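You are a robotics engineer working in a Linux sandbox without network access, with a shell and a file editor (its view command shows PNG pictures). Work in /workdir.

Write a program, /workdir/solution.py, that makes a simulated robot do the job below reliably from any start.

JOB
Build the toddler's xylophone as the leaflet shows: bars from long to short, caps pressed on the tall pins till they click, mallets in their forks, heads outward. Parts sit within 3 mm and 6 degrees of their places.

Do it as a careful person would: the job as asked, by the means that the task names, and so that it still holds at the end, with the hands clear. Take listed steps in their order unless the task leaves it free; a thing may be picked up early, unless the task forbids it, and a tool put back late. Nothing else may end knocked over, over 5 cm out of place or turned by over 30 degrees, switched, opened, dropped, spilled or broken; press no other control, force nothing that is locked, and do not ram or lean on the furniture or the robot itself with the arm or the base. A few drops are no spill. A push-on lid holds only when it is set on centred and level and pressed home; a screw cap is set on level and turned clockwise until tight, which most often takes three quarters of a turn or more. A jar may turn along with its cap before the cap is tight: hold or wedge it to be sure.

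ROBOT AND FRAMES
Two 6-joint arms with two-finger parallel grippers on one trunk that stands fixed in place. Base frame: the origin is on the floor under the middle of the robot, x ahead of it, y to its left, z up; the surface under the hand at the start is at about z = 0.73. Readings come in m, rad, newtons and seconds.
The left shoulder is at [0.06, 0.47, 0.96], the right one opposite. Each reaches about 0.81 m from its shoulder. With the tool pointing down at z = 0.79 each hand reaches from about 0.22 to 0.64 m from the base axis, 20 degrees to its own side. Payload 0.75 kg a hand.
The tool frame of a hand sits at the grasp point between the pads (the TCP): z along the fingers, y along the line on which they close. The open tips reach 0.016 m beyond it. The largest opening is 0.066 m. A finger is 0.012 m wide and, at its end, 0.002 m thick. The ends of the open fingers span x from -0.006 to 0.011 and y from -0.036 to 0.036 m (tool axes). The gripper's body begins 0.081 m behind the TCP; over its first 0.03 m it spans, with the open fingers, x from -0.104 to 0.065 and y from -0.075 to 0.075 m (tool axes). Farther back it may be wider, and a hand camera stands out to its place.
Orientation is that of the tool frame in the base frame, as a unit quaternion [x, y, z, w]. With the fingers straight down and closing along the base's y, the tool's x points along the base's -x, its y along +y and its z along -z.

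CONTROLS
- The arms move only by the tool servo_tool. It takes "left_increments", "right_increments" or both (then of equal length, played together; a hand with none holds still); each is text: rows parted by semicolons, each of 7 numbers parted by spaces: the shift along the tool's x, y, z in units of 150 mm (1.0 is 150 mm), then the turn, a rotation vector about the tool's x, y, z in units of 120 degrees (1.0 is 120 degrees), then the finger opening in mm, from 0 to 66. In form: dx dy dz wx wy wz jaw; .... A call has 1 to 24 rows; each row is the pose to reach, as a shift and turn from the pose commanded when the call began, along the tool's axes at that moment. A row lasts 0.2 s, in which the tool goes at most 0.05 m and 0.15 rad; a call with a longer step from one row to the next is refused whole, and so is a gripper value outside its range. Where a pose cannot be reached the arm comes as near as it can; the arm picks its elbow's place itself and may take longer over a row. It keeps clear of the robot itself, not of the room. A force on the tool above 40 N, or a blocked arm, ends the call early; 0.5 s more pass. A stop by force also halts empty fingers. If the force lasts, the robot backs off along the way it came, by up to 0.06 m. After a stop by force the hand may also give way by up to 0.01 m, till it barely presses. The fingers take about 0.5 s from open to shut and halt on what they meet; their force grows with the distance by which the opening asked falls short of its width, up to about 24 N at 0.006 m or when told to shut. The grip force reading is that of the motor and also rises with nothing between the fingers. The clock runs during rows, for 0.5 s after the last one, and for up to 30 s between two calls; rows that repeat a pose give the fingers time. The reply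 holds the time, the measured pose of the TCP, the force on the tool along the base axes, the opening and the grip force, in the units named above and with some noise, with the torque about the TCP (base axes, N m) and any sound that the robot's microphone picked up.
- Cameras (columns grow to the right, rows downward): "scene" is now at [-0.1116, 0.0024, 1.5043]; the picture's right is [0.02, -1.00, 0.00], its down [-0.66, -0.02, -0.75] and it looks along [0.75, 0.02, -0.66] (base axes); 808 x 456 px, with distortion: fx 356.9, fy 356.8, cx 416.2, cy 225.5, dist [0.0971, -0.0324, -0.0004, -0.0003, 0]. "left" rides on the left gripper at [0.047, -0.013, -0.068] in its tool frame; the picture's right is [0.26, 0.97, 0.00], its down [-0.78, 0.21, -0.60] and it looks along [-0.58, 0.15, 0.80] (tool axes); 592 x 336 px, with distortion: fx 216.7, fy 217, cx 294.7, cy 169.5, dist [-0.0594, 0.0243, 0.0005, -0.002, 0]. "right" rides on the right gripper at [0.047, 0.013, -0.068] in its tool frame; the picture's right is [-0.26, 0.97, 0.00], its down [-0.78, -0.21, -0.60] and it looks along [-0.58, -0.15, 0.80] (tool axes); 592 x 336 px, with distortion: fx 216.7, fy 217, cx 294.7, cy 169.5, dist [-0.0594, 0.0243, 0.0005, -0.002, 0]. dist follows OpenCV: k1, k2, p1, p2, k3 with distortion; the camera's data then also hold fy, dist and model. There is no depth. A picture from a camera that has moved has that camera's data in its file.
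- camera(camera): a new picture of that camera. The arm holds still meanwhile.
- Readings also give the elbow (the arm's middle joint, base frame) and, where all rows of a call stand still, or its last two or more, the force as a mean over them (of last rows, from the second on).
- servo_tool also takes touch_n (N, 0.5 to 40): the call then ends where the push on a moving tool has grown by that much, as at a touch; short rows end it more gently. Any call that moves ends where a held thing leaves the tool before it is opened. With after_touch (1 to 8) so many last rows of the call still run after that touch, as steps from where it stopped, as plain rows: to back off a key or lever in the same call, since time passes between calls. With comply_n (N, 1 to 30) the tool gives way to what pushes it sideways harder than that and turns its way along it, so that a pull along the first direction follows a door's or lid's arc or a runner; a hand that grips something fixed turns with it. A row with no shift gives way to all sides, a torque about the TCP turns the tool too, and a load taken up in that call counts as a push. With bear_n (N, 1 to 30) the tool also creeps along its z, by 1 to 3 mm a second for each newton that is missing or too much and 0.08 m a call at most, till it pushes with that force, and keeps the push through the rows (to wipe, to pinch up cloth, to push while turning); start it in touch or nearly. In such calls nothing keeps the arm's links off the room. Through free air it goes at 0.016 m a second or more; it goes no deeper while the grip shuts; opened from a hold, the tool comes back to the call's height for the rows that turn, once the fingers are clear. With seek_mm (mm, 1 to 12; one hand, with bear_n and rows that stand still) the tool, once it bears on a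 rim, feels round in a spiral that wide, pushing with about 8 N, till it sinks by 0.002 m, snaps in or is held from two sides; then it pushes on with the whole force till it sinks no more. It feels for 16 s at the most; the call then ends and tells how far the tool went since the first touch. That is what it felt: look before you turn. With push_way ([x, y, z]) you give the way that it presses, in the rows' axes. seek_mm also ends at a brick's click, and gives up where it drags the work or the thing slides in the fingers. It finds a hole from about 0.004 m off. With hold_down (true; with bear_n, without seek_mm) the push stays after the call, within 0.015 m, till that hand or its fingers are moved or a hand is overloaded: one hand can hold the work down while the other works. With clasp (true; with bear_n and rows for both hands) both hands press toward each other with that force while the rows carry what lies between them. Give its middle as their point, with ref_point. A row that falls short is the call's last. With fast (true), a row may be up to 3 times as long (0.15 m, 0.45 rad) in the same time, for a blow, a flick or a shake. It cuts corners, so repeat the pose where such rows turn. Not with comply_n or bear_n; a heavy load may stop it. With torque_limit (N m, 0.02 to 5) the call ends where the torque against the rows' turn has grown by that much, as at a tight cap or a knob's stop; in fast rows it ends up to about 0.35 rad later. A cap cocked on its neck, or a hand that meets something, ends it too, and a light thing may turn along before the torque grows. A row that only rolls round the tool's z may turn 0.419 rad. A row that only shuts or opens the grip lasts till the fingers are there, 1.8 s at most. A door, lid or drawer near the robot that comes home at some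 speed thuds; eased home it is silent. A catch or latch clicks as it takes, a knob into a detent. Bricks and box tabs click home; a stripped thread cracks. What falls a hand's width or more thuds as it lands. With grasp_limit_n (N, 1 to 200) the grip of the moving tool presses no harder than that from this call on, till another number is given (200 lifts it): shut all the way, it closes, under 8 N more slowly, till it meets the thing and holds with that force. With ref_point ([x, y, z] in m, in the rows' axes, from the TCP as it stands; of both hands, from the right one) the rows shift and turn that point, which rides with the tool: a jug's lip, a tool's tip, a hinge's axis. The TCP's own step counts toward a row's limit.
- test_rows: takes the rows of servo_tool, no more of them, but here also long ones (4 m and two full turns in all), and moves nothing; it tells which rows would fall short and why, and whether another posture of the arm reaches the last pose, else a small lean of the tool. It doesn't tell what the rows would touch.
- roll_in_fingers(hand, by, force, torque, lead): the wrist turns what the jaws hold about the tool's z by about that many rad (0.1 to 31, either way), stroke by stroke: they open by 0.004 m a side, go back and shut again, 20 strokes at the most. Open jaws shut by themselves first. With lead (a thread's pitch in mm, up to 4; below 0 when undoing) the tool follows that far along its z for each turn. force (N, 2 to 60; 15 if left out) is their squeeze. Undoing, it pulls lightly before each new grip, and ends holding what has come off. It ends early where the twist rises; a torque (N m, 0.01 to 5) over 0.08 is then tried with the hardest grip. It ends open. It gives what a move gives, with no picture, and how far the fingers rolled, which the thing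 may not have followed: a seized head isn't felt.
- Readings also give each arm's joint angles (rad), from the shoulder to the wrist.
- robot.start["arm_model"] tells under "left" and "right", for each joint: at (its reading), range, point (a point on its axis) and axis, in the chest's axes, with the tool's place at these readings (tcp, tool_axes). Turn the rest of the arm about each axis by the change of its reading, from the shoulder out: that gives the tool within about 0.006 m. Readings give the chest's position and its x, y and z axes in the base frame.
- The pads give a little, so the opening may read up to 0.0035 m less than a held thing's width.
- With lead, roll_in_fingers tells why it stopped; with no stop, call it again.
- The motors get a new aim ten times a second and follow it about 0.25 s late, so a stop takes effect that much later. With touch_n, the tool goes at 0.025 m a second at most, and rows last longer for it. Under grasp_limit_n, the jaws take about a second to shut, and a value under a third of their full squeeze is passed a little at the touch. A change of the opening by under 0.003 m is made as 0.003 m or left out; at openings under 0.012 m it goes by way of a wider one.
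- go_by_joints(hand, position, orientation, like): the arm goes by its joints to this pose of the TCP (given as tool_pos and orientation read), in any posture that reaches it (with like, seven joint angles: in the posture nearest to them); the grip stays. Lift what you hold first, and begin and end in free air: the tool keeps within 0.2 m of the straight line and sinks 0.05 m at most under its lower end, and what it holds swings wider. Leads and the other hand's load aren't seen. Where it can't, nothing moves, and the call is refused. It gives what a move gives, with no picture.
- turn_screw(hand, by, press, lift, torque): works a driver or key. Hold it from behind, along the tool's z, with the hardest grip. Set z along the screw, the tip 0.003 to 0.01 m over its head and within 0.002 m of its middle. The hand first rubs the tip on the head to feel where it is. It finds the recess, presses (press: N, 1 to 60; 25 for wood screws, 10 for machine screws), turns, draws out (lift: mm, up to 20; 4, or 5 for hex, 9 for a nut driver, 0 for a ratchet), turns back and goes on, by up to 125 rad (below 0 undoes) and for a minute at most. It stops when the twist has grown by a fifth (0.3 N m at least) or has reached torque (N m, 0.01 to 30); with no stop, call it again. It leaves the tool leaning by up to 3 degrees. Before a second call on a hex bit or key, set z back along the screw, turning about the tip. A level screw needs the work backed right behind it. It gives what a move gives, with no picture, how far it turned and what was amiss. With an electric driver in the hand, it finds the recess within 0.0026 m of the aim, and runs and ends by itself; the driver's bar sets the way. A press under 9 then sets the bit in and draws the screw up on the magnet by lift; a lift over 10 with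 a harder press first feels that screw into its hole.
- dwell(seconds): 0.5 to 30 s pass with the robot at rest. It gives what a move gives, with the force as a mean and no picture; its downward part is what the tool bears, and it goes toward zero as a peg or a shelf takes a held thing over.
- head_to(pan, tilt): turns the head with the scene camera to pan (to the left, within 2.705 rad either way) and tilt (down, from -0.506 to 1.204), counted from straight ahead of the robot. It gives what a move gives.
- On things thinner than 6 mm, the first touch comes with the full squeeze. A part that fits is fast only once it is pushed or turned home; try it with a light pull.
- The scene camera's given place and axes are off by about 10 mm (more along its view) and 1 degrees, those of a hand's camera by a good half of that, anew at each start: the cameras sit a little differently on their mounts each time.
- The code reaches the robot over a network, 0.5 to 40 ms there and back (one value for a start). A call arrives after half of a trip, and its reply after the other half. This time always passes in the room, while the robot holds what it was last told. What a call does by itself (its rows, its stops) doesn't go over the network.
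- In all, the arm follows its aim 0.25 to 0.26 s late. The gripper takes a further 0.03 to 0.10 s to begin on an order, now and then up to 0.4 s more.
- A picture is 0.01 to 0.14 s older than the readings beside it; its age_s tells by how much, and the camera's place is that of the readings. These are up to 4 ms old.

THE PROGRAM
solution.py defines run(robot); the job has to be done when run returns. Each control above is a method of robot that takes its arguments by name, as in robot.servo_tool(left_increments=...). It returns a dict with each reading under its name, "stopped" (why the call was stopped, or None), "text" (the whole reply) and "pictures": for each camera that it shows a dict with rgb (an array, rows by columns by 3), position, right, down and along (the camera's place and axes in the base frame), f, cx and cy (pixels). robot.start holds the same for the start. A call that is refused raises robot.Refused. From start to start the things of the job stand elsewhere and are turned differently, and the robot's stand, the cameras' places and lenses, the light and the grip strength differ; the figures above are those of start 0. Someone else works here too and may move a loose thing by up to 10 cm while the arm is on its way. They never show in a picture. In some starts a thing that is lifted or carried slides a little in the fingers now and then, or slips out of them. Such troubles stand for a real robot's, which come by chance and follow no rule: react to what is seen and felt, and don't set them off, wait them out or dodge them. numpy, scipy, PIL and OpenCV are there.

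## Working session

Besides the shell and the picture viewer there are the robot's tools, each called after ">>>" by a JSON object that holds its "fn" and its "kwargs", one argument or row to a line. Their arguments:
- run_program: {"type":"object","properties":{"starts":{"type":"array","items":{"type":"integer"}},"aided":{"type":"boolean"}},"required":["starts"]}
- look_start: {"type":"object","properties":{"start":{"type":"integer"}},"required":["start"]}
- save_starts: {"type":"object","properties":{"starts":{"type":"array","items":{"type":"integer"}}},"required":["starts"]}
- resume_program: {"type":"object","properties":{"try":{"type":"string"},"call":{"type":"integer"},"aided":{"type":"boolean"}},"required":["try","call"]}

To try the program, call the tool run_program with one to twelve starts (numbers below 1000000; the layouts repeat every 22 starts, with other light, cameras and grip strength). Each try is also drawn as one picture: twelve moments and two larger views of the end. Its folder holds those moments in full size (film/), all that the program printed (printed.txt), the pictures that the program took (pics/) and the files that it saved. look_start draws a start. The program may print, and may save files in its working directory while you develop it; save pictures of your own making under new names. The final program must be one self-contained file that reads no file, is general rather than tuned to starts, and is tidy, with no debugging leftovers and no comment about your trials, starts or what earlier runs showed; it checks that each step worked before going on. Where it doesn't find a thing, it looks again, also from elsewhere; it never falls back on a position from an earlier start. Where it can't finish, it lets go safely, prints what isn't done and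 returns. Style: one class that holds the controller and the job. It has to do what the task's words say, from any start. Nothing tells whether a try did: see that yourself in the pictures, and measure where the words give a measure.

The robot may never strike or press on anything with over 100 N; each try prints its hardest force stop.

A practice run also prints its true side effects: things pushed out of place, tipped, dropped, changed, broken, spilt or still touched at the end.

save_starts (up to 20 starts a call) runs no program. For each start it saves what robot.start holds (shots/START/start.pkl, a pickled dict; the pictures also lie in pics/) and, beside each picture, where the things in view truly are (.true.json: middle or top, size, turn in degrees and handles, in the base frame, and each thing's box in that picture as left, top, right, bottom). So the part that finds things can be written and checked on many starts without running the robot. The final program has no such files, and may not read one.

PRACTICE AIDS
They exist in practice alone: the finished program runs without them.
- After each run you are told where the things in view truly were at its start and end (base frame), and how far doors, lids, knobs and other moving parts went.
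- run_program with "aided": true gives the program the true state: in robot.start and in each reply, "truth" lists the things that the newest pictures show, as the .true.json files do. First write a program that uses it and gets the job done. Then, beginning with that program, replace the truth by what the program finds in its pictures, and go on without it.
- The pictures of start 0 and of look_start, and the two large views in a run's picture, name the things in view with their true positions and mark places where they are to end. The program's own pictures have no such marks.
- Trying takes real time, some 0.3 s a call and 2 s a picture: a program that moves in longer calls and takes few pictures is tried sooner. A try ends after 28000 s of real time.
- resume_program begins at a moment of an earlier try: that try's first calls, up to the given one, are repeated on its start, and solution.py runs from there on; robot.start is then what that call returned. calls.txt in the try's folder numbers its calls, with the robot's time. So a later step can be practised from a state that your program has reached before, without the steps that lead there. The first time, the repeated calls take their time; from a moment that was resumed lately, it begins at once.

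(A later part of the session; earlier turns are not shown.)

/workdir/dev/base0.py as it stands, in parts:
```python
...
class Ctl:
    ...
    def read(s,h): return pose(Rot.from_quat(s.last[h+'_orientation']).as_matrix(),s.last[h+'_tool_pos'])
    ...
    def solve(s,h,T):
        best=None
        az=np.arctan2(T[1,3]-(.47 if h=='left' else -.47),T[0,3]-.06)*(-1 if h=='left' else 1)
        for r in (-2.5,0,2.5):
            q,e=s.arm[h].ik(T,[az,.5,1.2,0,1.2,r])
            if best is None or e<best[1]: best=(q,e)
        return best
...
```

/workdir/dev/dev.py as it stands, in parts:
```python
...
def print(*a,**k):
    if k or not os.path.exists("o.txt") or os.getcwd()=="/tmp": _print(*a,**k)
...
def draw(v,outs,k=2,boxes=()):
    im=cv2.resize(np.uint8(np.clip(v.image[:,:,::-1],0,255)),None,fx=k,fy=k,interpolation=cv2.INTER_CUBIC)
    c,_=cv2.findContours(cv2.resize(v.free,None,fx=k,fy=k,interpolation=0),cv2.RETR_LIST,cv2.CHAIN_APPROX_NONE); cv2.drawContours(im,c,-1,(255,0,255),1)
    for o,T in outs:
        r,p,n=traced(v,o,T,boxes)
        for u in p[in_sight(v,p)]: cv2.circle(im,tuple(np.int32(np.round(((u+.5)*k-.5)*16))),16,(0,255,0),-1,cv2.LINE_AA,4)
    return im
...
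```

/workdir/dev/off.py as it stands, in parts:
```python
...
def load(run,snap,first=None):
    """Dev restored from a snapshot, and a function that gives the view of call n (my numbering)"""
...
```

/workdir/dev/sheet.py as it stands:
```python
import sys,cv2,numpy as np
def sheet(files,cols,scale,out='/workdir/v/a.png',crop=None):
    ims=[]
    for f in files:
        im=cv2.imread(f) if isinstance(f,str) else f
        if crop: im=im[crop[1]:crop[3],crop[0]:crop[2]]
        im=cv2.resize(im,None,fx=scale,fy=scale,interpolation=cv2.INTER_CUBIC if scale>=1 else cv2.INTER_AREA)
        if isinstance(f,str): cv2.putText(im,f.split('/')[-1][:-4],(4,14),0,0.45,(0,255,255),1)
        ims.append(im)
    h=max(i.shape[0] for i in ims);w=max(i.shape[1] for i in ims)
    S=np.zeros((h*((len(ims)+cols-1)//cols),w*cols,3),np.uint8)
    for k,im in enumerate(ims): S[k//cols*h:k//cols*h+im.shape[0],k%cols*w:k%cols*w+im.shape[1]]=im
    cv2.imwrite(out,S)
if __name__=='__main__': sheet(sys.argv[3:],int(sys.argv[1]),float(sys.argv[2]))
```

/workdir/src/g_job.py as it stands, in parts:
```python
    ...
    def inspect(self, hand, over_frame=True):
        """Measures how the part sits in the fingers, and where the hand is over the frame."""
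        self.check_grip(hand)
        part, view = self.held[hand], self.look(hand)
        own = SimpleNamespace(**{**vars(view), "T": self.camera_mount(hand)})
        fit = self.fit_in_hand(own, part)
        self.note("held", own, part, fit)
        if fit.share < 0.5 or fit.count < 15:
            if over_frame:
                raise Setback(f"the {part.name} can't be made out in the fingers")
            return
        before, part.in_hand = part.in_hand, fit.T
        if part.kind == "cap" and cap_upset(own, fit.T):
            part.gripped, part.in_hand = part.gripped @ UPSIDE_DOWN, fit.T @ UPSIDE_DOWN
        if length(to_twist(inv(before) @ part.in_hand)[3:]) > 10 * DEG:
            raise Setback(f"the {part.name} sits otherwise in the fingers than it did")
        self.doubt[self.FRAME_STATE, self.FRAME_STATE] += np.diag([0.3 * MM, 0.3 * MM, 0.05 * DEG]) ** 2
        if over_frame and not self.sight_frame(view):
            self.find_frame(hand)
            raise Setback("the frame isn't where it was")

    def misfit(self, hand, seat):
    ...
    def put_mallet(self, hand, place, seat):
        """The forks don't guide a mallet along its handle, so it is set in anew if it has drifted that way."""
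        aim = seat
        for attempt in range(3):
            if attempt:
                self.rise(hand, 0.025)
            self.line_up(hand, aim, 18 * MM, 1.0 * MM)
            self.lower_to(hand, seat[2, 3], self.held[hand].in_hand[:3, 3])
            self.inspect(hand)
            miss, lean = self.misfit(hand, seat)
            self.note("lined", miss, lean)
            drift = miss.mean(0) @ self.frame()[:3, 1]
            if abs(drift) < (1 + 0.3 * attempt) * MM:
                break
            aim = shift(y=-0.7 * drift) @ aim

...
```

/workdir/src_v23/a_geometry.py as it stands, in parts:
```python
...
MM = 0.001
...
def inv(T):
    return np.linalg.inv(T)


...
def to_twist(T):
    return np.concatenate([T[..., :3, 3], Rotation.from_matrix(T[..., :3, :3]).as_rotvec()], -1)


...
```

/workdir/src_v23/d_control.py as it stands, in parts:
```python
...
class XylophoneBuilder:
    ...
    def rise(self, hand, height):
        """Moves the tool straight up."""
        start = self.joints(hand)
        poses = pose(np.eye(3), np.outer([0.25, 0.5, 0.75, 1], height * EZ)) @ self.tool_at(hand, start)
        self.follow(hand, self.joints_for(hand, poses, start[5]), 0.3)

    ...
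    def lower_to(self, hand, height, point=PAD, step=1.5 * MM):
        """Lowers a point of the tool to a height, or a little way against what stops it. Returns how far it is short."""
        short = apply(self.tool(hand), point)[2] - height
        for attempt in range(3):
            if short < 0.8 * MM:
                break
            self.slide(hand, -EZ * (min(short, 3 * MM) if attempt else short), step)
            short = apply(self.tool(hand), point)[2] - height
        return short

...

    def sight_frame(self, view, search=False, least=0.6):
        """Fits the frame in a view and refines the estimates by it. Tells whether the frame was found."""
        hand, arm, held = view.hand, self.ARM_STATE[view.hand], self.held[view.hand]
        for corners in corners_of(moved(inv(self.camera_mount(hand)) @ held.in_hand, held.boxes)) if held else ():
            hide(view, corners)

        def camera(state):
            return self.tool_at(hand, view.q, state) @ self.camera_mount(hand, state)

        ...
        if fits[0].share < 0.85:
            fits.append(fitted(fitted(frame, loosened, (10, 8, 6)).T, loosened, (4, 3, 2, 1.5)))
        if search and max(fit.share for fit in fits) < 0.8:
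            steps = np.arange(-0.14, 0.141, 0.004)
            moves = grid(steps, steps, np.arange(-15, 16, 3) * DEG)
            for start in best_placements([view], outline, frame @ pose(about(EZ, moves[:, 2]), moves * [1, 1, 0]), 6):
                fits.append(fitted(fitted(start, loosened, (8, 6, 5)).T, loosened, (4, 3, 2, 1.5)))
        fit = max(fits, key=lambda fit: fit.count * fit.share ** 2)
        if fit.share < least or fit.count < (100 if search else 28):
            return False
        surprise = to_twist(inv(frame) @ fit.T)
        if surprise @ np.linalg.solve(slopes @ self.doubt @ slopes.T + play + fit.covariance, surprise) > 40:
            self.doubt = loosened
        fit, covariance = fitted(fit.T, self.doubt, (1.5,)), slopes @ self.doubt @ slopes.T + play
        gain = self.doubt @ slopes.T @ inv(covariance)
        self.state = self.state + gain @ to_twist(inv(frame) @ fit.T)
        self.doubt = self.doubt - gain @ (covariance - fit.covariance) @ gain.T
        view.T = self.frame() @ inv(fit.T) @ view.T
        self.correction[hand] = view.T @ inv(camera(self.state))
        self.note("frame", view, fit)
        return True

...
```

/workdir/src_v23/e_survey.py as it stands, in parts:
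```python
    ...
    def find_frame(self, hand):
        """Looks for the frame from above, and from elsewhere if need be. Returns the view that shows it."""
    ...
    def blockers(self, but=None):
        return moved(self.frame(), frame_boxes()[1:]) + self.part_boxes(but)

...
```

View /workdir/v/a.png

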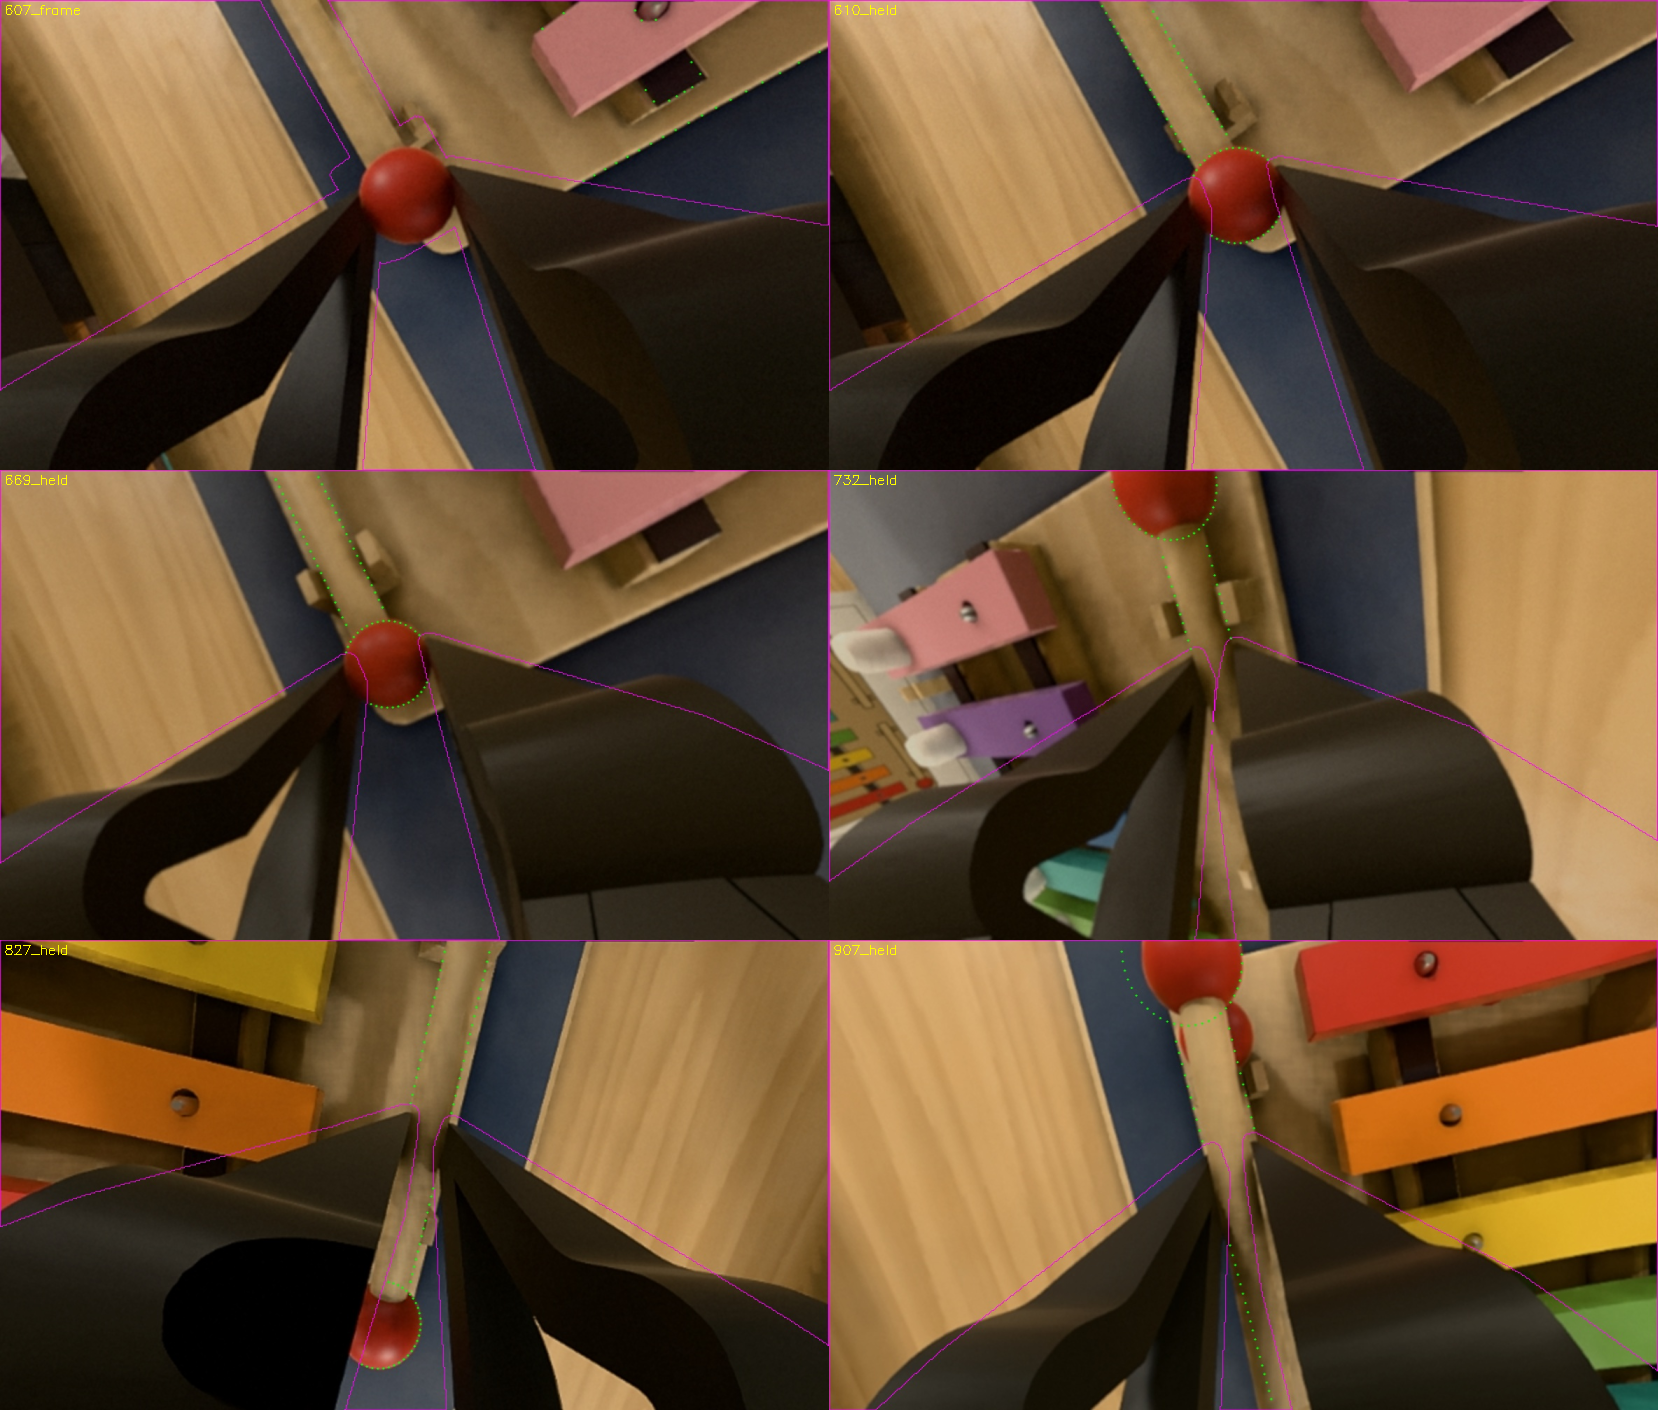

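```bash
cd /workdir; awk '$1>=767 && $1<=862' runs/023_start32/o.txt | cut -c1-140; awk '$1>=956 && $1<=1010' runs/023_start32/o.txt | cut -c1-170 | head -30
```

```text
767 1302 route mallet left final cost 0.17 [442.8 134.6  34.6] az -71 tilt 38 xz 0.60 lee 0.19
769 1304   held d [0.4 0.  0.6] [ 0.  -2.   0.7] 0.93 64
769 1304   frame 769 0.77 75 [518.1 -38.8  -0.6] corr [-0.1 -0.1 -0. ] sd [0.1 0.1 0.5]
775 1316   held d [0.2 0.  0. ] [-0.1  0.1  0.1] 0.96 66
775 1316   frame 775 0.82 60 [518.1 -38.9  -0.6] corr [0.1 0.  0.3] sd [0.1 0.1 0.6]
775 1316   lined [-0.1  0.4 18.5  0.3  0.4 18. ] 0.4
777 1320   held d [-0.1  0.1  0.1] [-0.9  2.7  0.1] 0.94 64
777 1320   frame 777 0.92 44 [518.1 -38.9  -0.6] corr [0.1 0.1 0.1] sd [0.2 0.1 0.6]
777 1320   lined [-1.3  2.3  5.  -0.4  2.2  0.7] 2.5
780 1323   held d [ 0.1 -0.1 -0. ] [ 0.2 -1.5  0.3] 0.88 60
780 1323   frame 780 0.77 61 [518.1 -38.9  -0.6] corr [ 0.1 -0.   0.3] sd [0.2 0.1 0.5]
786 1335   held d [ 0.1 -0.  -0. ] [-0.1  0.1  0.1] 0.93 62
786 1335   frame 786 0.82 59 [518.2 -38.9  -0.6] corr [ 0.1 -0.   0.1] sd [0.1 0.1 0.5]
786 1335   lined [-1.2 -0.4 17.8 -0.9 -0.4 17.4] 0.3
792 1347   held d [ 0.1 -0.   0. ] [-0.1 -0.1  0.1] 0.97 65
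792 1347   frame 792 0.82 61 [518.2 -38.9  -0.6] corr [0.  0.1 0.4] sd [0.1 0.1 0.5]
792 1347   lined [ 0.6  0.2 17.6  0.6  0.2 18.1] 0.3
795 1352   held d [-0.4  0.   0.6] [-1.8 -2.2  3.3] 0.57 41
795 1352   frame 795 0.90 44 [518.3 -39.   -0.6] corr [ 0.   0.1 -0. ] sd [0.2 0.1 0.6]
795 1352   lined [-7.5 -1.2 -6.3 -1.7 -1.5 -1.8] 4.2
798 1355   held d [ 0.3  0.  -0.4] [ 0.  -0.6  0.3] 0.64 48
798 1355   frame 798 0.82 60 [518.4 -39.   -0.6] corr [-0.1  0.   0.1] sd [0.2 0.1 0.5]
802 1363   held d [-0.1 -0.   0.1] [ 0.1 -0.7  0.2] 0.65 49
802 1363   frame 802 0.83 65 [518.3 -39.   -0.6] corr [ 0.1 -0.   0.3] sd [0.1 0.1 0.5]
802 1363   lined [ 0.6 -0.9 17.4  0.7 -0.9 18.7] 0.7
804 1365   held d [-0. -0.  0.] [ 0.2 -0.9  0.3] 0.61 46
804 1365   frame 804 0.83 65 [518.3 -39.   -0.6] corr [ 0.1 -0.1  0.1] sd [0.1 0.1 0.5]
804 1365   lined [ 0.3 -0.2 17.   0.  -0.2 18.6] 1.0
806 1369   held d [-0.2  0.   0.2] [ 0.2 -0.9  0.2] 0.62 47
806 1369   frame 806 0.91 50 [518.3 -39.   -0.6] corr [ 0.  -0.   0.1] sd [0.2 0.1 0.6]
806 1369   lined [ 0.5 -1.1 -5.8  0.5 -1.1 -2.1] 2.1
809 1372   frame 809 0.78 78 [518.3 -39.1  -0.6] corr [0.1 0.1 0.2] sd [0.1 0.1 0.5]
809 1372   verify mallet [0.4 4.9 1.  0.5 4.9 0.4] 1.00 105
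811 1378   frame 811 0.88 267 [518.2 -39.1  -0.6] corr [ 0.3  0.  -0.5] sd [0.1 0.1 0.1]
811 1378   verify mallet [0.7 4.7 1.4 0.8 4.7 1.2] 0.97 109
811 1378 route mallet left final cost 0.00 [445.6  70.5  34.7] az -91 tilt 30 xz 0.50 lee 0.43
813 1387   check mallet [445.9 122.7  29.  124.7 123.2   5.9] d [-0.4  0.4  0.4] 0.92 100
816 1391   check mallet [445.9 122.7  29.9 124.8 123.3   6.1] d [0.  0.  0.9] 0.92 108
818 1394   gripped w 10.9 short -1.1 [-1.1  0.   0.8]
819 1396 route mallet left final cost 0.30 [444.9  75.8  34.7] az -91 tilt 30 xz 0.50 lee 0.44
821 1398   held d [-3.5 -0.4  8.8] [ 0.   5.6 -0.1] 0.67 49
821 1398   frame 821 0.63 26 [518.1 -39.3  -0.6] corr [ 0.3  0.5 -0.3] sd [0.3 0.2 0.5]
825 1405   held d [-1.1  0.4  0.5] [-0. -3.  0.] 0.81 63
825 1405   frame 825 0.72 38 [517.9 -39.4  -0.6] corr [ 0.2  0.2 -0.4] sd [0.2 0.2 0.4]
825 1405   lined [ 0.4  1.4 10.1  0.2  1.3 15.4] 3.0
827 1408   held d [ 0.2 -0.1 -0.1] [-0.  -0.7  0.1] 0.79 61
830 1416   frame 830 0.96 425 [518.  -39.1  -0.5] corr [-0.  -0.3 -0.5] sd [0.1 0.1 0.1]
830 1416 SETBACK the frame isn't where it was
830 1416 route mallet left final cost 0.00 [447.3  75.9  42.9] az -112 tilt 30 xz 0.46 lee 0.35
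833 1424   held d [-1.3 -0.1  2.6] [-0.1  1.5  0.2] 0.86 66
833 1424   frame 833 0.70 31 [517.9 -39.3  -0.5] corr [ 0.1  0.2 -0.4] sd [0.3 0.2 0.5]
837 1432   held d [-0.6  0.1  0.3] [ 0.1  0.8 -0.2] 0.88 68
840 1440   frame 840 0.96 433 [517.9 -39.   -0.5] corr [-0.  -0.3 -0.6] sd [0.1 0.1 0.1]
840 1440 SETBACK the frame isn't where it was
840 1440 route mallet left final cost 0.00 [447.5  75.   44.2] az -114 tilt 28 xz 0.42 lee 0.35
843 1448   held d [-0.2  0.1  0. ] [-0.  -0.2  0. ] 0.88 68
843 1448   frame 843 0.80 33 [517.9 -39.2  -0.5] corr [ 0.   0.3 -0.3] sd [0.3 0.2 0.4]
848 1460 STOPPED servo_tool stopped in row 8 (left hand): the held thing left the tool; the commanded pose is now the measured one []
848 1460 SETBACK a move was cut short: stopped in row 8 (left hand): the held thing left the tool; the commanded pose is now the measured on
850 1463 route mallet right rest [ 280.  -120.     4.   125.6  125.3    9.5] cost 3.34 [ 671.  -215.    19.6] az 57 tilt 41 xz 0.62 lee 0.13
854 1483   check mallet [ 675.2 -206.    17.8   -0.1   -0.1  -90.6] d [0.3 0.7 2.9] 0.98 118
858 1490   check mallet [ 675.6 -205.5   17.5    0.     0.   -90.6] d [ 0.5  0.5 -0.3] 0.97 117
861 1494   gripped w 22.9 short 0.0 [-1.1  0.  -0.6]
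862 1496 route mallet right rest [ 280.  -120.     4.   125.6  125.3    9.5] cost 1.27 [ 282.6 -110.7    9.9] az -100 tilt 32 xz 0.52 lee 0.
956 1711   frame 956 0.95 423 [518.6 -38.6  -0.4] corr [-0.  -0.1 -0.5] sd [0.1 0.1 0.1]
956 1711 SETBACK the frame isn't where it was
956 1711 route mallet left rest [340.  340.    4.   18.1   4.5  45. ] cost 1.30 [307.3 305.4   5.8] az 157 tilt 19 xz 0.11 lee 0.67
963 1737 STOPPED servo_tool stopped in row 1 (left hand): the force on the tool passed its limit at 50 N (the readings are from after the stop); the commanded pose is now
963 1737 SETBACK a move was cut short: stopped in row 1 (left hand): the force on the tool passed its limit at 50 N (the readings are from after the stop); the commanded 
967 1744   frame 967 0.93 529 [518.6 -38.5  -0.4] corr [ 0.  -0.1 -0.3] sd [0.1 0.1 0.1]
967 1744 found mallet [446.3 115.1  27.7   0.   -0.   89.1] 1.00 128
967 1744 route mallet left final cost 0.22 [443.5  55.7  36.1] az -41 tilt 16 xz 0.17 lee 0.41
969 1752   check mallet [446.  115.7  28.8   0.   -0.   88.9] d [-0.3  0.6  1.2] 1.00 105
973 1758   check mallet [445.7 115.5  29.3   0.   -0.   88.9] d [-0.3 -0.1  0.4] 0.96 97
975 1762   gripped w 10.7 short -0.1 [0.8 0.  0.3]
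976 1764 route mallet left final cost 0.05 [441.3  67.1  37.5] az -24 tilt 26 xz 0.16 lee 0.26
978 1765   held d [ 1.4  0.6 -2.1] [ 0.1 -1.4 -0.4] 0.93 67
978 1765   frame 978 0.70 117 [518.3 -38.4  -0.4] corr [ 0.6 -0.2 -0.5] sd [0.1 0.1 0.2]
981 1770   held d [ 0.5 -0.3 -0.3] [-0.  -0.3  0.2] 0.91 63
981 1770   frame 981 0.61 92 [518.1 -38.4  -0.4] corr [ 0.2 -0.3 -0.5] sd [0.1 0.1 0.2]
981 1770   lined [-0.4 -1.1 17.6 -0.6 -1.1 18.4] 0.4
988 1784   held d [ 0.  -0.2  0. ] [-0.   0.   0.2] 0.91 63
988 1784   frame 988 0.65 81 [518.  -38.5  -0.4] corr [ 0.2  0.2 -0.3] sd [0.1 0.1 0.2]
988 1784   lined [ 0.3  1.3 18.4  0.8  1.3 18.3] 0.3
992 1792   held d [ 0.2 -0.1 -0.1] [-0.  -0.1  0.1] 0.90 63
992 1792   frame 992 0.67 100 [517.9 -38.4  -0.4] corr [ 0.1 -0.3 -0.4] sd [0.1 0.1 0.2]
992 1792   lined [ 0.1 -0.1 18.3 -0.5 -0.1 18.7] 0.4
994 1795   held d [0.1 0.1 0.1] [ 0.   0.3 -0.1] 0.87 61
994 1795   frame 994 0.62 73 [517.9 -38.4  -0.4] corr [ 0.2 -0.2 -0.9] sd [0.1 0.1 0.2]
994 1795   lined [-0.3 -1.1  0.7 -0.3 -1.1  0.3] 0.2
997 1799   held d [ 0.1 -0.3  0.6] [-0.1  0.4  0.3] 0.93 65
997 1799   frame 997 0.68 96 [517.8 -38.6  -0.3] corr [ 0.2  0.3 -0.5] sd [0.1 0.1 0.2]
1000 1804   held d [0.  0.1 0. ] [ 0. -0. -0.] 0.93 65
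1000 1804   frame 1000 0.63 81 [517.7 -38.8  -0.3] corr [ 0.1  0.2 -0.3] sd [0.1 0.1 0.2]
```

```bash
cd /workdir; cat dev/calls.py; python3 dev/calls.py runs/023_start32 left 956 965; python3 dev/calls.py runs/023_start32 left 774 779;  python3 dev/calls.py runs/023_start32 left 791 796; python3 dev/calls.py runs/023_start32 left 803 809
```

```text
exec(open('/workdir/dev/off.py').read())
run,h,a,b=sys.argv[1],sys.argv[2],int(sys.argv[3]),int(sys.argv[4])
snap=max((f for f in glob.glob(run+'/s/*.pkl') if int(f[:-4].split('_')[-1])<=a),key=lambda f:int(f[:-4].split('_')[-1]))
s,view=load(run,snap)
for n in range(a,b+1):
    l=s.L[n-s.n0-1]
    if 'left_tool_pos' in l[2]:
        s.reading=r=l[2]; T=s.tool_at(h,s.joints(h)); nx=s.L[min(n-s.n0,len(s.L)-1)][3][h]
        print(n,l[0][:5],len(l[1].get(h+'_increments','').split(';')),'PAD',apply(T,PAD)*1e3,pose_text(T)[-26:],'F',np.array(r[h+'_contact_force']),'w %.1f'%(r[h+'_grip_width']*1e3),'lead',np.degrees(nx-s.joints(h)),r.get('heard',''))
957 servo 24 PAD [324.5 290.7  55.5] .9] az 145 tilt 15 xz 0.15 F [ 1.8 -2.1 -2.5] w 10.7 lead [ 0.4 -1.5  0.3 -0.2 -0.2 -0.4] 
958 servo 5 PAD [298.3 302.7  18.3] .6] az 158 tilt 19 xz 0.12 F [-0.5  1.7  0.9] w 10.7 lead [-0.2  0.1 -0.9  0.1 -0.2 -0.2] 
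959 servo 9 PAD [299.8 303.2  -0.2] .1] az 159 tilt 19 xz 0.12 F [-0.1 -0.8  1.3] w 10.7 lead [-0.5 -0.2 -0.2  0.1  0.1 -0. ] 
960 servo 5 PAD [299.2 303.6  -3.6] .7] az 158 tilt 19 xz 0.12 F [-0.7  1.2 15.8] w 10.7 lead [-0.4  0.4 -0.3 -0.  -0.4 -0. ] 
961 servo 3 PAD [299.3 303.6  -3.7] .6] az 158 tilt 19 xz 0.12 F [-1.8  2.8 22.3] w 10.7 lead [-0.5  0.9 -0.3 -0.  -0.9 -0. ] 
962 servo 3 PAD [299.3 303.7  -3.7] .6] az 158 tilt 19 xz 0.12 F [-3.1  4.  27.8] w 10.7 lead [-0.5  1.4 -0.4 -0.  -1.3 -0. ] 
963 servo 1 PAD [296.4 306.5  -2. ] .2] az 158 tilt 20 xz 0.12 F [ 0.  -0.4 -0.7] w 14.8 lead [0. 0. 0. 0. 0. 0.] 
964 servo 5 PAD [300.1 305.   30.8] . ] az 158 tilt 19 xz 0.12 F [-1.   0.7 -1.4] w 21.3 lead [ 0.  -0.7 -0.5 -0.1  0.4 -0.3] 
965 go_by 1 PAD [299.8 304.9  31.1] .3] az 158 tilt 19 xz 0.12 F [-1.1  0.2 -0.4] w 21.3 lead [ 0.  -0.6 -0.6 -0.1  0.3 -0. ] 
774 servo 9 PAD [446.5 124.7  44.3] .1] az -72 tilt 40 xz 0.64 F [ 0.3 -0.4  0.8] w 23.7 lead [-0.2 -0.5 -0.1  0.5 -0.1 -0.7] 
776 servo 12 PAD [446.  126.4  26.1] . ] az -71 tilt 39 xz 0.63 F [-0.2  1.5  3.4] w 23.7 lead [-0.1 -0.3 -0.3 -0.7  0.4  1.1] 
778 servo 5 PAD [444.7 127.3  46.6] .6] az -72 tilt 39 xz 0.62 F [ 2.5 -1.4 -2.8] w 23.7 lead [-0.1 -1.8 -0.1 -0.   0.3 -0.3] 
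779 servo 5 PAD [444.8 123.3  55.3] .8] az -70 tilt 37 xz 0.59 F [ 0.3 -0.2 -2.6] w 23.7 lead [-0.1 -1.7 -0.9 -0.1 -0.  -0. ] 
791 servo 9 PAD [446.7 123.   44.4] .6] az -70 tilt 38 xz 0.61 F [0.1 0.3 0.2] w 23.4 lead [-0.1 -0.5  0.1 -0.3  0.3  0.4] 
793 servo 13 PAD [445.5 122.9  28.2] .3] az -70 tilt 38 xz 0.62 F [0.9 0.2 2.1] w 23.4 lead [-0.1 -0.2 -0.1 -0.6  0.   0.9] 
794 servo 2 PAD [446.1 122.7  26.9] . ] az -70 tilt 39 xz 0.62 F [ 1.6 -0.1  4. ] w 23.1 lead [-0.1 -0.2 -0.  -0.4  0.   0.9] 
796 servo 5 PAD [443.8 123.8  46.1] .3] az -70 tilt 38 xz 0.61 F [ 1.8 -1.6 -1.5] w 23.1 lead [-0.  -1.9 -0.1  0.4  0.4 -0.8] 
803 servo 9 PAD [446.2 123.6  46.3] .6] az -68 tilt 42 xz 0.67 F [-1.2  1.   0.6] w 23.1 lead [-0.1 -0.3 -0.8 -0.4  0.2  0.5] 
805 servo 13 PAD [446.9 123.2  26.4] .8] az -68 tilt 42 xz 0.67 F [-1.1  0.2  2. ] w 23.1 lead [-0.1 -0.5 -0.4 -1.4  0.2  1.5] 
807 servo 1 PAD [447.3 122.7  26.9] .2] az -68 tilt 42 xz 0.67 F [-1.2  1.3  1.1] w 35.1 lead [-0.1 -0.5 -0.4 -0.9  0.1  0.6] 
808 servo 7 PAD [445.3 123.   57.5] .9] az -68 tilt 42 xz 0.66 F [ 2.2 -1.5 -1.3] w 35.1 lead [-0.1 -1.8 -0.   0.4 -0.1 -0.6] 
```

```bash
cd /workdir; cat > dev/t36.py <<'E'
exec(open('/workdir/dev/off.py').read())
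cases={28:(610,616,622,641),30:(563,571,582,603),31:(669,680,693,732,749),32:(827,837,901,941,947,953),35:(767,776)}
ims=[]
for st,ns in cases.items():
    run='runs/023_start%d'%st
    for n in ns:
        snap=min((f for f in glob.glob(run+'/s/setback_*') if int(f.split('_')[-1][:-4])>n),key=lambda f:int(f.split('_')[-1][:-4]))
        s,view=load(run,snap); s.note=lambda *a:None; v=view(n)
        got=[]; ff=fit_outline
        def spy(*a,**k):
            f=ff(*a,**k); got.append(f); return f
        fit_outline=spy; ok=s.sight_frame(v); fit_outline=ff
        print(st,n,ok,[('%.2f'%f.share,f.count) for f in got])
        ims.append(draw(v,[(partial(frame_outline,[p.part for p in s.places if p.done]),got[0].T)],1,s.blockers()))
sheet([ims[i] for i in (3,7,11,12,13,14,15,16,17)],3,1)
E
python3 dev/t36.py
```

```text
28 610 False [('0.92', 23)]
28 616 False [('0.92', 24)]
28 622 False [('0.93', 26)]
28 641 False [('0.68', 21), ('0.59', 16), ('0.59', 17)]
30 563 False [('0.93', 25)]
30 571 False [('0.93', 26)]
30 582 False [('0.96', 27)]
30 603 False [('0.81', 25), ('0.80', 24), ('0.83', 25)]
31 669 False [('0.80', 24), ('0.73', 22), ('0.80', 24)]
31 680 False [('0.76', 22), ('0.69', 20), ('0.76', 22)]
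31 693 False [('0.71', 22), ('0.71', 22), ('0.71', 22)]
31 732 True [('0.16', 18), ('0.52', 52), ('0.62', 93), ('0.57', 64)]
31 749 True [('0.65', 50), ('0.59', 45), ('0.56', 39), ('0.58', 39)]
32 827 False [('0.71', 27), ('0.56', 22), ('0.71', 27)]
32 837 False [('0.75', 24), ('0.67', 22), ('0.80', 24)]
32 901 False [('0.57', 83), ('0.52', 83), ('0.55', 79)]
32 941 False [('0.57', 63), ('0.59', 62), ('0.55', 60)]
32 947 False [('0.55', 28), ('0.44', 19), ('0.63', 27)]
32 953 False [('0.59', 34), ('0.45', 21), ('0.57', 31)]
35 767 False [('0.93', 25)]
35 776 False [('0.93', 27)]
```

View /workdir/v/a.png

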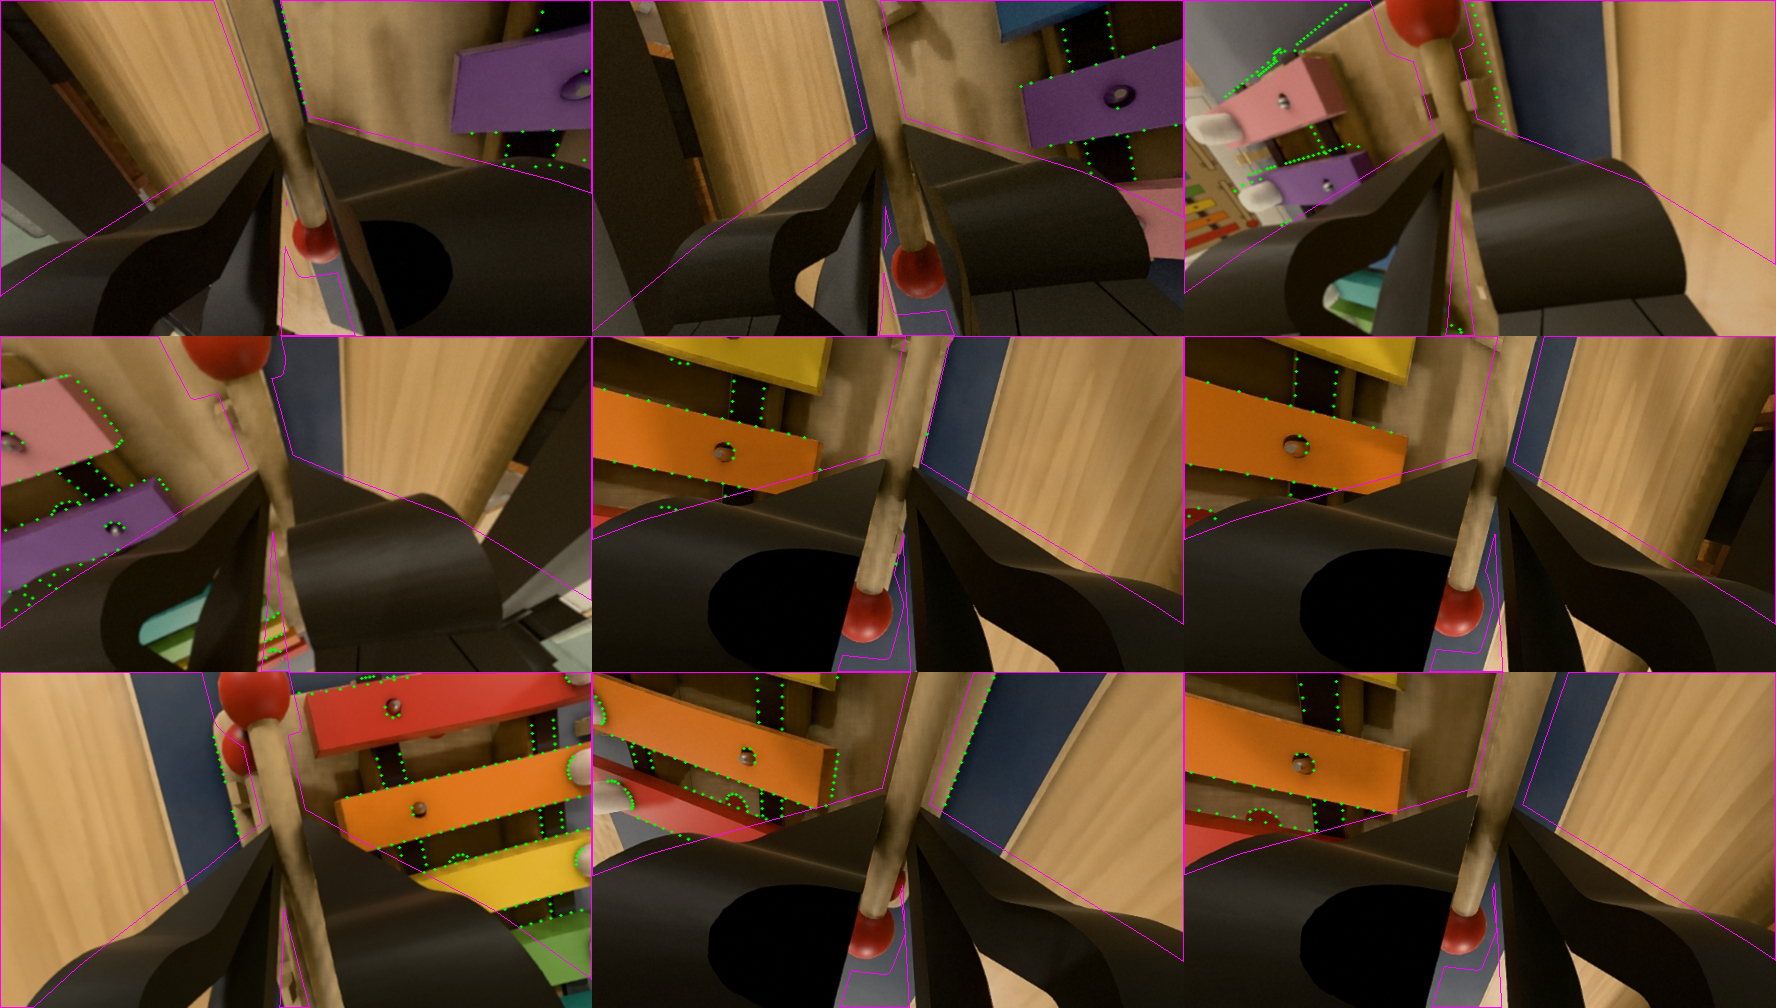

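```bash
cd /workdir; awk '$1>=717 && $1<=737' runs/023_start31/o.txt | cut -c1-140; python3 dev/calls.py runs/023_start31 right 726 735; python3 dev/sheet.py 2 0.7 runs/023_start31/d/730_frame.jpg runs/023_start31/d/734_frame.jpg
```

```text
717 1284 route mallet right final cost 0.07 [440.7 -92.4  36.2] az -50 tilt 27 xz 0.33 lee 0.23
719 1287   held d [ 0.9 -0.3  0.3] [ 0.   1.6 -0.1] 0.71 35
719 1287   frame 719 0.71 124 [517.   15.5   0.1] corr [ 0.1  0.8 -0.1] sd [0.2 0.1 0.2]
724 1297   held d [-0.4  0.   0.1] [-0.1  1.1  0.2] 0.69 33
724 1297   frame 724 0.65 92 [516.9  15.1   0.1] corr [0.  0.6 0.1] sd [0.2 0.1 0.2]
724 1297   lined [ 1.1 -0.4 16.   0.3 -0.4 17.7] 1.1
728 1304   held d [-0.1  0.1 -0.4] [-0.   0.6  0.1] 0.69 33
728 1304   frame 728 0.65 93 [516.8  14.9   0.1] corr [ 0.2  0.3 -0.1] sd [0.2 0.1 0.2]
728 1304   lined [ 1.6 -0.1 17.1  1.  -0.1 18.1] 0.7
730 1307   held d [-0.1 -0.   0.1] [-0.   0.4  0.1] 0.65 31
730 1307   frame 730 0.68 100 [516.7  14.8   0.1] corr [ 0.1  0.3 -0.1] sd [0.2 0.1 0.2]
730 1307   lined [ 0.9  0.1 17.5  0.5  0.1 18.2] 0.4
732 1311   held d [-0.1  0.1  0. ] [-0.1  0.2  0.2] 0.67 32
734 1315   frame 734 0.84 385 [519.    7.6   3. ] corr [-0.  -0.   0.3] sd [0.1 0.1 0.1]
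734 1315 SETBACK the frame isn't where it was
734 1315 route mallet right final cost 0.00 [ 445.5 -105.1   39.2] az -32 tilt 29 xz 0.26 lee 0.36
736 1318   held d [  2.6  -1.2 -13.5] [-0.1 28.3  1. ] 0.67 32
736 1318 SETBACK the mallet has shifted in the fingers
737 1320 route mallet right final cost 0.54 [ 455.5 -111.    52.9] az 149 tilt 22 xz -0.21 lee 0.24
726 servo 9 PAD [ 442.1 -102.5   45.3] .4] az -46 tilt 25 xz 0.29 F [-1.2  1.1  1.2] w 10.7 lead [-0.4 -0.6 -0.  -0.4 -0.4  0.3] 
727 servo 9 PAD [ 443.4 -101.9   45.8] .9] az -45 tilt 25 xz 0.28 F [0.6 0.1 0.9] w 10.7 lead [-0.4 -0.6 -0.  -0.2 -0.2  0.2] 
729 servo 9 PAD [ 442.7 -101.8   46.2] .4] az -44 tilt 24 xz 0.28 F [1.5 0.8 1.1] w 10.7 lead [-0.4 -0.6  0.1 -0.4 -0.4  0.3] 
731 servo 13 PAD [ 442.9 -103.4   26.1] .2] az -45 tilt 25 xz 0.28 F [-0.1 -0.5  1.8] w 10.7 lead [-0.3 -0.9  0.3 -0.2 -0.6 -0. ] 
733 servo 13 PAD [510.6 -80.9 186. ] 4.7] az -1 tilt 36 xz 0.58 F [ 1.8  2.5 -1.5] w 11.0 lead [-0.3 -2.1 -0.  -0.4 -0.4 -0.4] 
735 servo 13 PAD [ 455.6 -129.6   57.2] .9] az -37 tilt 29 xz 0.28 F [-2.4 -7.6  2.4] w 10.7 lead [ 1.8 -0.6 -0.6  0.4 -0.8  0.3] 
```

View /workdir/v/a.png

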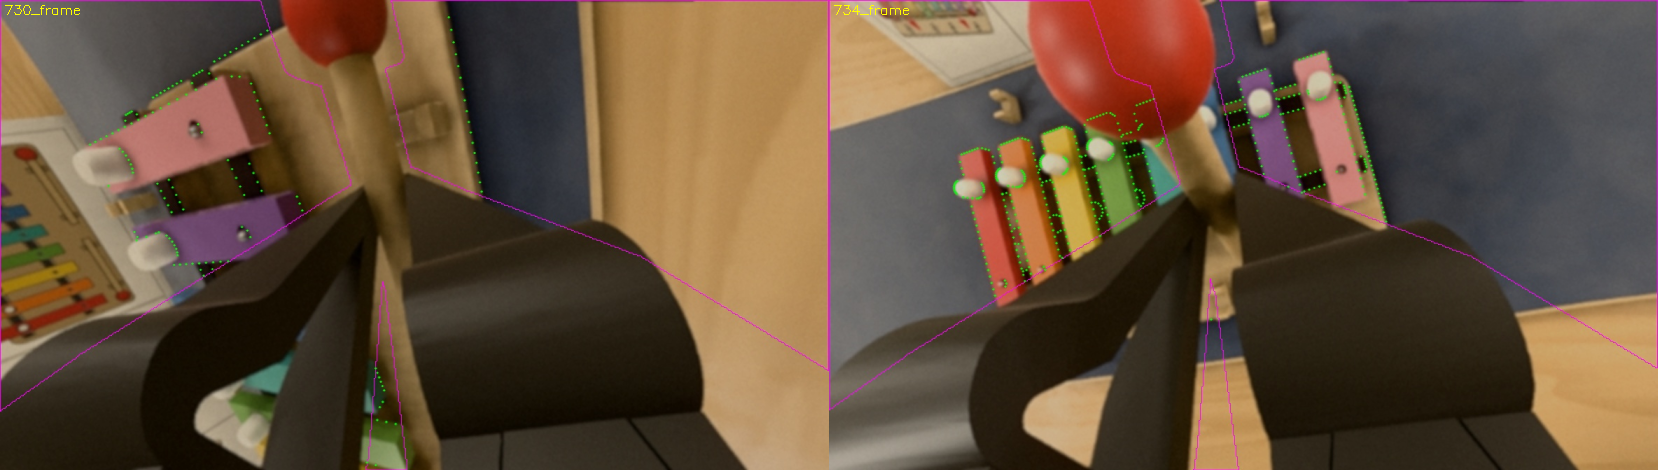

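```bash
cd /workdir; python3 - <<'E'
import sys; sys.path.insert(0,'/workdir/dev'); from sub import *
sub('D','def sight_frame(self, view, search=False, least=0.6):','def sight_frame(self, view, search=False, least=0.5):')
sub('D','''        if fit.share < least or fit.count < (100 if search else 28):
            return False
        surprise = to_twist(inv(frame) @ fit.T)
        if surprise @ np.linalg.solve(slopes @ self.doubt @ slopes.T + play + fit.covariance, surprise) > 40:
            self.doubt = loosened
''','''        change = to_twist(inv(frame) @ fit.T)
        surprised = change @ np.linalg.solve(slopes @ self.doubt @ slopes.T + play + fit.covariance, change) > 40
        if fit.share < max(least, 0.65 * surprised) or fit.count < (100 if search else 50 if surprised else 15):
            return False
        if surprised:
            self.doubt = loosened
''')
sub('D','''            if short < 0.8 * MM:
                break''','''            if short < 0.8 * MM or (attempt and self.reading[hand + "_contact_force"][2] > 12):
                break''')
sub('G','''        if over_frame and not self.sight_frame(view):
            self.find_frame(hand)
''','''        if over_frame and not self.sight_frame(view):
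            self.rise(hand, 0.035)
            self.find_frame(hand)
''')
sub('G','''            self.lower_to(hand, seat[2, 3], self.held[hand].in_hand[:3, 3])
            self.inspect(hand)''','''            self.lower_to(hand, seat[2, 3] + 1.5 * MM, self.held[hand].in_hand[:3, 3])
            self.inspect(hand)''')
sub('G','if abs(drift) < (1 + 0.3 * attempt) * MM:','if abs(drift) < (1.3 + 0.3 * attempt) * MM:')
E
grep -n "check cap None\|found cap" runs/023_start3[2678]/o.txt runs/023_start40/o.txt | awk -F: '{print $1,$3}' | awk '$2>100' | cut -c10-130 | head -70
```

```text
start32/o.txt 387 676   check cap None
start32/o.txt 639 1081 found cap [738.6 247.5  -2.   -0.1  -0.   -0. ] 0.83 48
start32/o.txt 662 1124 found cap [739.7 249.5  -2.   -0.1  -0.    0. ] 0.95 55
start36/o.txt 603 1072 found cap [ 561.3 -156.2   21.2   -0.     0.     0. ] 1.00 18
start36/o.txt 605 1074   check cap None
start36/o.txt 607 1076 found cap [ 564.7 -156.7   21.2    0.    -0.     0. ] 1.00 23
start36/o.txt 609 1079   check cap None
start36/o.txt 649 1172 found cap [ 560.7 -159.4   21.2   -0.    -0.     0. ] 1.00 19
start36/o.txt 651 1177   check cap None
start36/o.txt 653 1179 found cap [ 564.8 -155.6   21.2    0.    -0.    -0. ] 1.00 22
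start36/o.txt 655 1182   check cap None
start36/o.txt 665 1208 found cap [ 582.7   59.1   62.  -125.9   15.9  113.1] 0.78 45
start36/o.txt 668 1219   check cap None
start36/o.txt 699 1293 found cap [579.8 106.8  63.3  38.  -70.7  30.6] 1.00 37
start36/o.txt 702 1298   check cap None
start36/o.txt 728 1352 found cap [580.6 110.8  61.3 -99.1  38.   78.7] 0.76 44
start36/o.txt 731 1362   check cap None
start36/o.txt 743 1389 found cap [ 566.9 -134.8   62.1  -31.   -74.5  -22.1] 1.00 58
start36/o.txt 782 1451 found cap [443.4 -63.   21.2  -0.    0.    0. ] 1.00 22
start36/o.txt 809 1502   check cap None
start36/o.txt 809 1502 found cap [369.8 -99.9   8.    6.3  89.8  -6.3] 0.67 39
start36/o.txt 811 1505   check cap None
start36/o.txt 813 1508 found cap [ 349.  -128.     5.1   53.1  -55.6  118.3] 0.90 52
start36/o.txt 815 1517   check cap None
start36/o.txt 818 1522 found cap [494.4 -23.8  51.6  16.9 -95.2  38.3] 1.00 58
start36/o.txt 847 1592 found cap [ 362.5 -279.7   -1.   -50.4   52.    33.9] 0.89 33
start36/o.txt 851 1606   check cap None
start36/o.txt 851 1606 found cap [ 471.7 -318.7    7.    -0.     0.    -0. ] 0.70 23
start36/o.txt 853 1610   check cap None
start36/o.txt 853 1610 found cap [ 436.6 -296.     8.  -101.    41.7  100.8] 0.59 34
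start36/o.txt 856 1615   check cap None
start36/o.txt 859 1620 found cap [ 395.5 -277.4    8.  -109.6   30.8  109.6] 0.78 45
start36/o.txt 861 1629   check cap None
start36/o.txt 864 1634 found cap [ 418.4 -262.1    7.     0.    -0.     0. ] 0.84 49
start36/o.txt 866 1645   check cap None
start36/o.txt 866 1645 found cap [ 468.  -292.2    8.    -2.6   90.     2.6] 0.81 29
start36/o.txt 869 1653   check cap None
start36/o.txt 871 1656 found cap [ 459.3 -283.3   13.2  -45.    49.5   32.1] 0.90 52
start36/o.txt 873 1665   check cap None
start36/o.txt 875 1671 found cap [ 515.3 -294.7    8.  -112.2   27.1  112.1] 0.76 44
start36/o.txt 877 1681   check cap None
start36/o.txt 880 1686 found cap [ 335.9 -245.3   -1.    89.8  -53.2   89.8] 0.76 44
start36/o.txt 882 1697   check cap None
start36/o.txt 885 1704 found cap [ 316.1 -235.5   -1.   -36.6   51.9   25.7] 0.83 48
start36/o.txt 887 1713   check cap None
start36/o.txt 887 1713 found cap [ 282.5 -264.    -1.   -88.    54.9   88.1] 0.79 46
start36/o.txt 890 1718   check cap None
start36/o.txt 890 1718 found cap [ 267.1 -217.7   -1.   -94.4   48.8   94.3] 0.59 34
start36/o.txt 893 1722   check cap None
start36/o.txt 893 1722 found cap [ 214.3 -222.5   -1.    -2.1  -89.9   -2.1] 0.74 43
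start36/o.txt 896 1727   check cap None
start36/o.txt 896 1727 found cap [ 297.1 -239.1   -1.  -111.6   27.9  111.6] 0.79 46
start36/o.txt 899 1731   check cap None
start36/o.txt 899 1731 found cap [ 213.3 -214.8   -1.    85.3  -57.3   85.3] 0.83 24
start36/o.txt 902 1738   check cap None
start36/o.txt 902 1738 found cap [ 247.3 -212.7    2.    -0.     0.     0. ] 0.69 40
start36/o.txt 904 1742   check cap None
start36/o.txt 907 1747 found cap [ 239.5 -216.8   -1.    46.4   44.1  -39.9] 0.88 51
start36/o.txt 909 1753   check cap None
start36/o.txt 909 1753 found cap [ 292.5 -227.8   -1.  -118.3   17.2  118.4] 0.69 40
start36/o.txt 911 1759   check cap None
start36/o.txt 911 1759 found cap [ 333.7 -252.7    4.9    1.    90.    -1. ] 0.62 36
start36/o.txt 914 1765   check cap None
start36/o.txt 914 1765 found cap [ 282.7 -248.2   -1.   -66.9   70.8   66.9] 0.59 34
start36/o.txt 918 1774   check cap None
start36/o.txt 921 1780 found cap [ 233.  -212.5    8.    59.1  -48.6  121.2] 0.86 50
start36/o.txt 925 1792   check cap None
start36/o.txt 925 1792 found cap [ 266.  -220.2   -1.  -107.2   34.1  107.1] 0.64 37
start36/o.txt 927 1798   check cap None
start36/o.txt 927 1798 found cap [ 340.3 -259.5   -1.   -88.9   54.1   88.9] 0.64 21
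```

```bash
cd /workdir; ls runs/023_start36/d | awk -F_ '$1>=600 && $1<=612'; cd runs/023_start36/d; python3 ../../../dev/sheet.py 3 0.55 603_frame.jpg 605_check.jpg 607_frame.jpg 861_check.jpg 866_check.jpg 869_check.jpg 882_check.jpg 887_check.jpg 896_check.jpg
```

```text
601_frame.jpg
601_verify.jpg
603_frame.jpg
605_check.jpg
607_frame.jpg
609_check.jpg
612_frame.jpg
```

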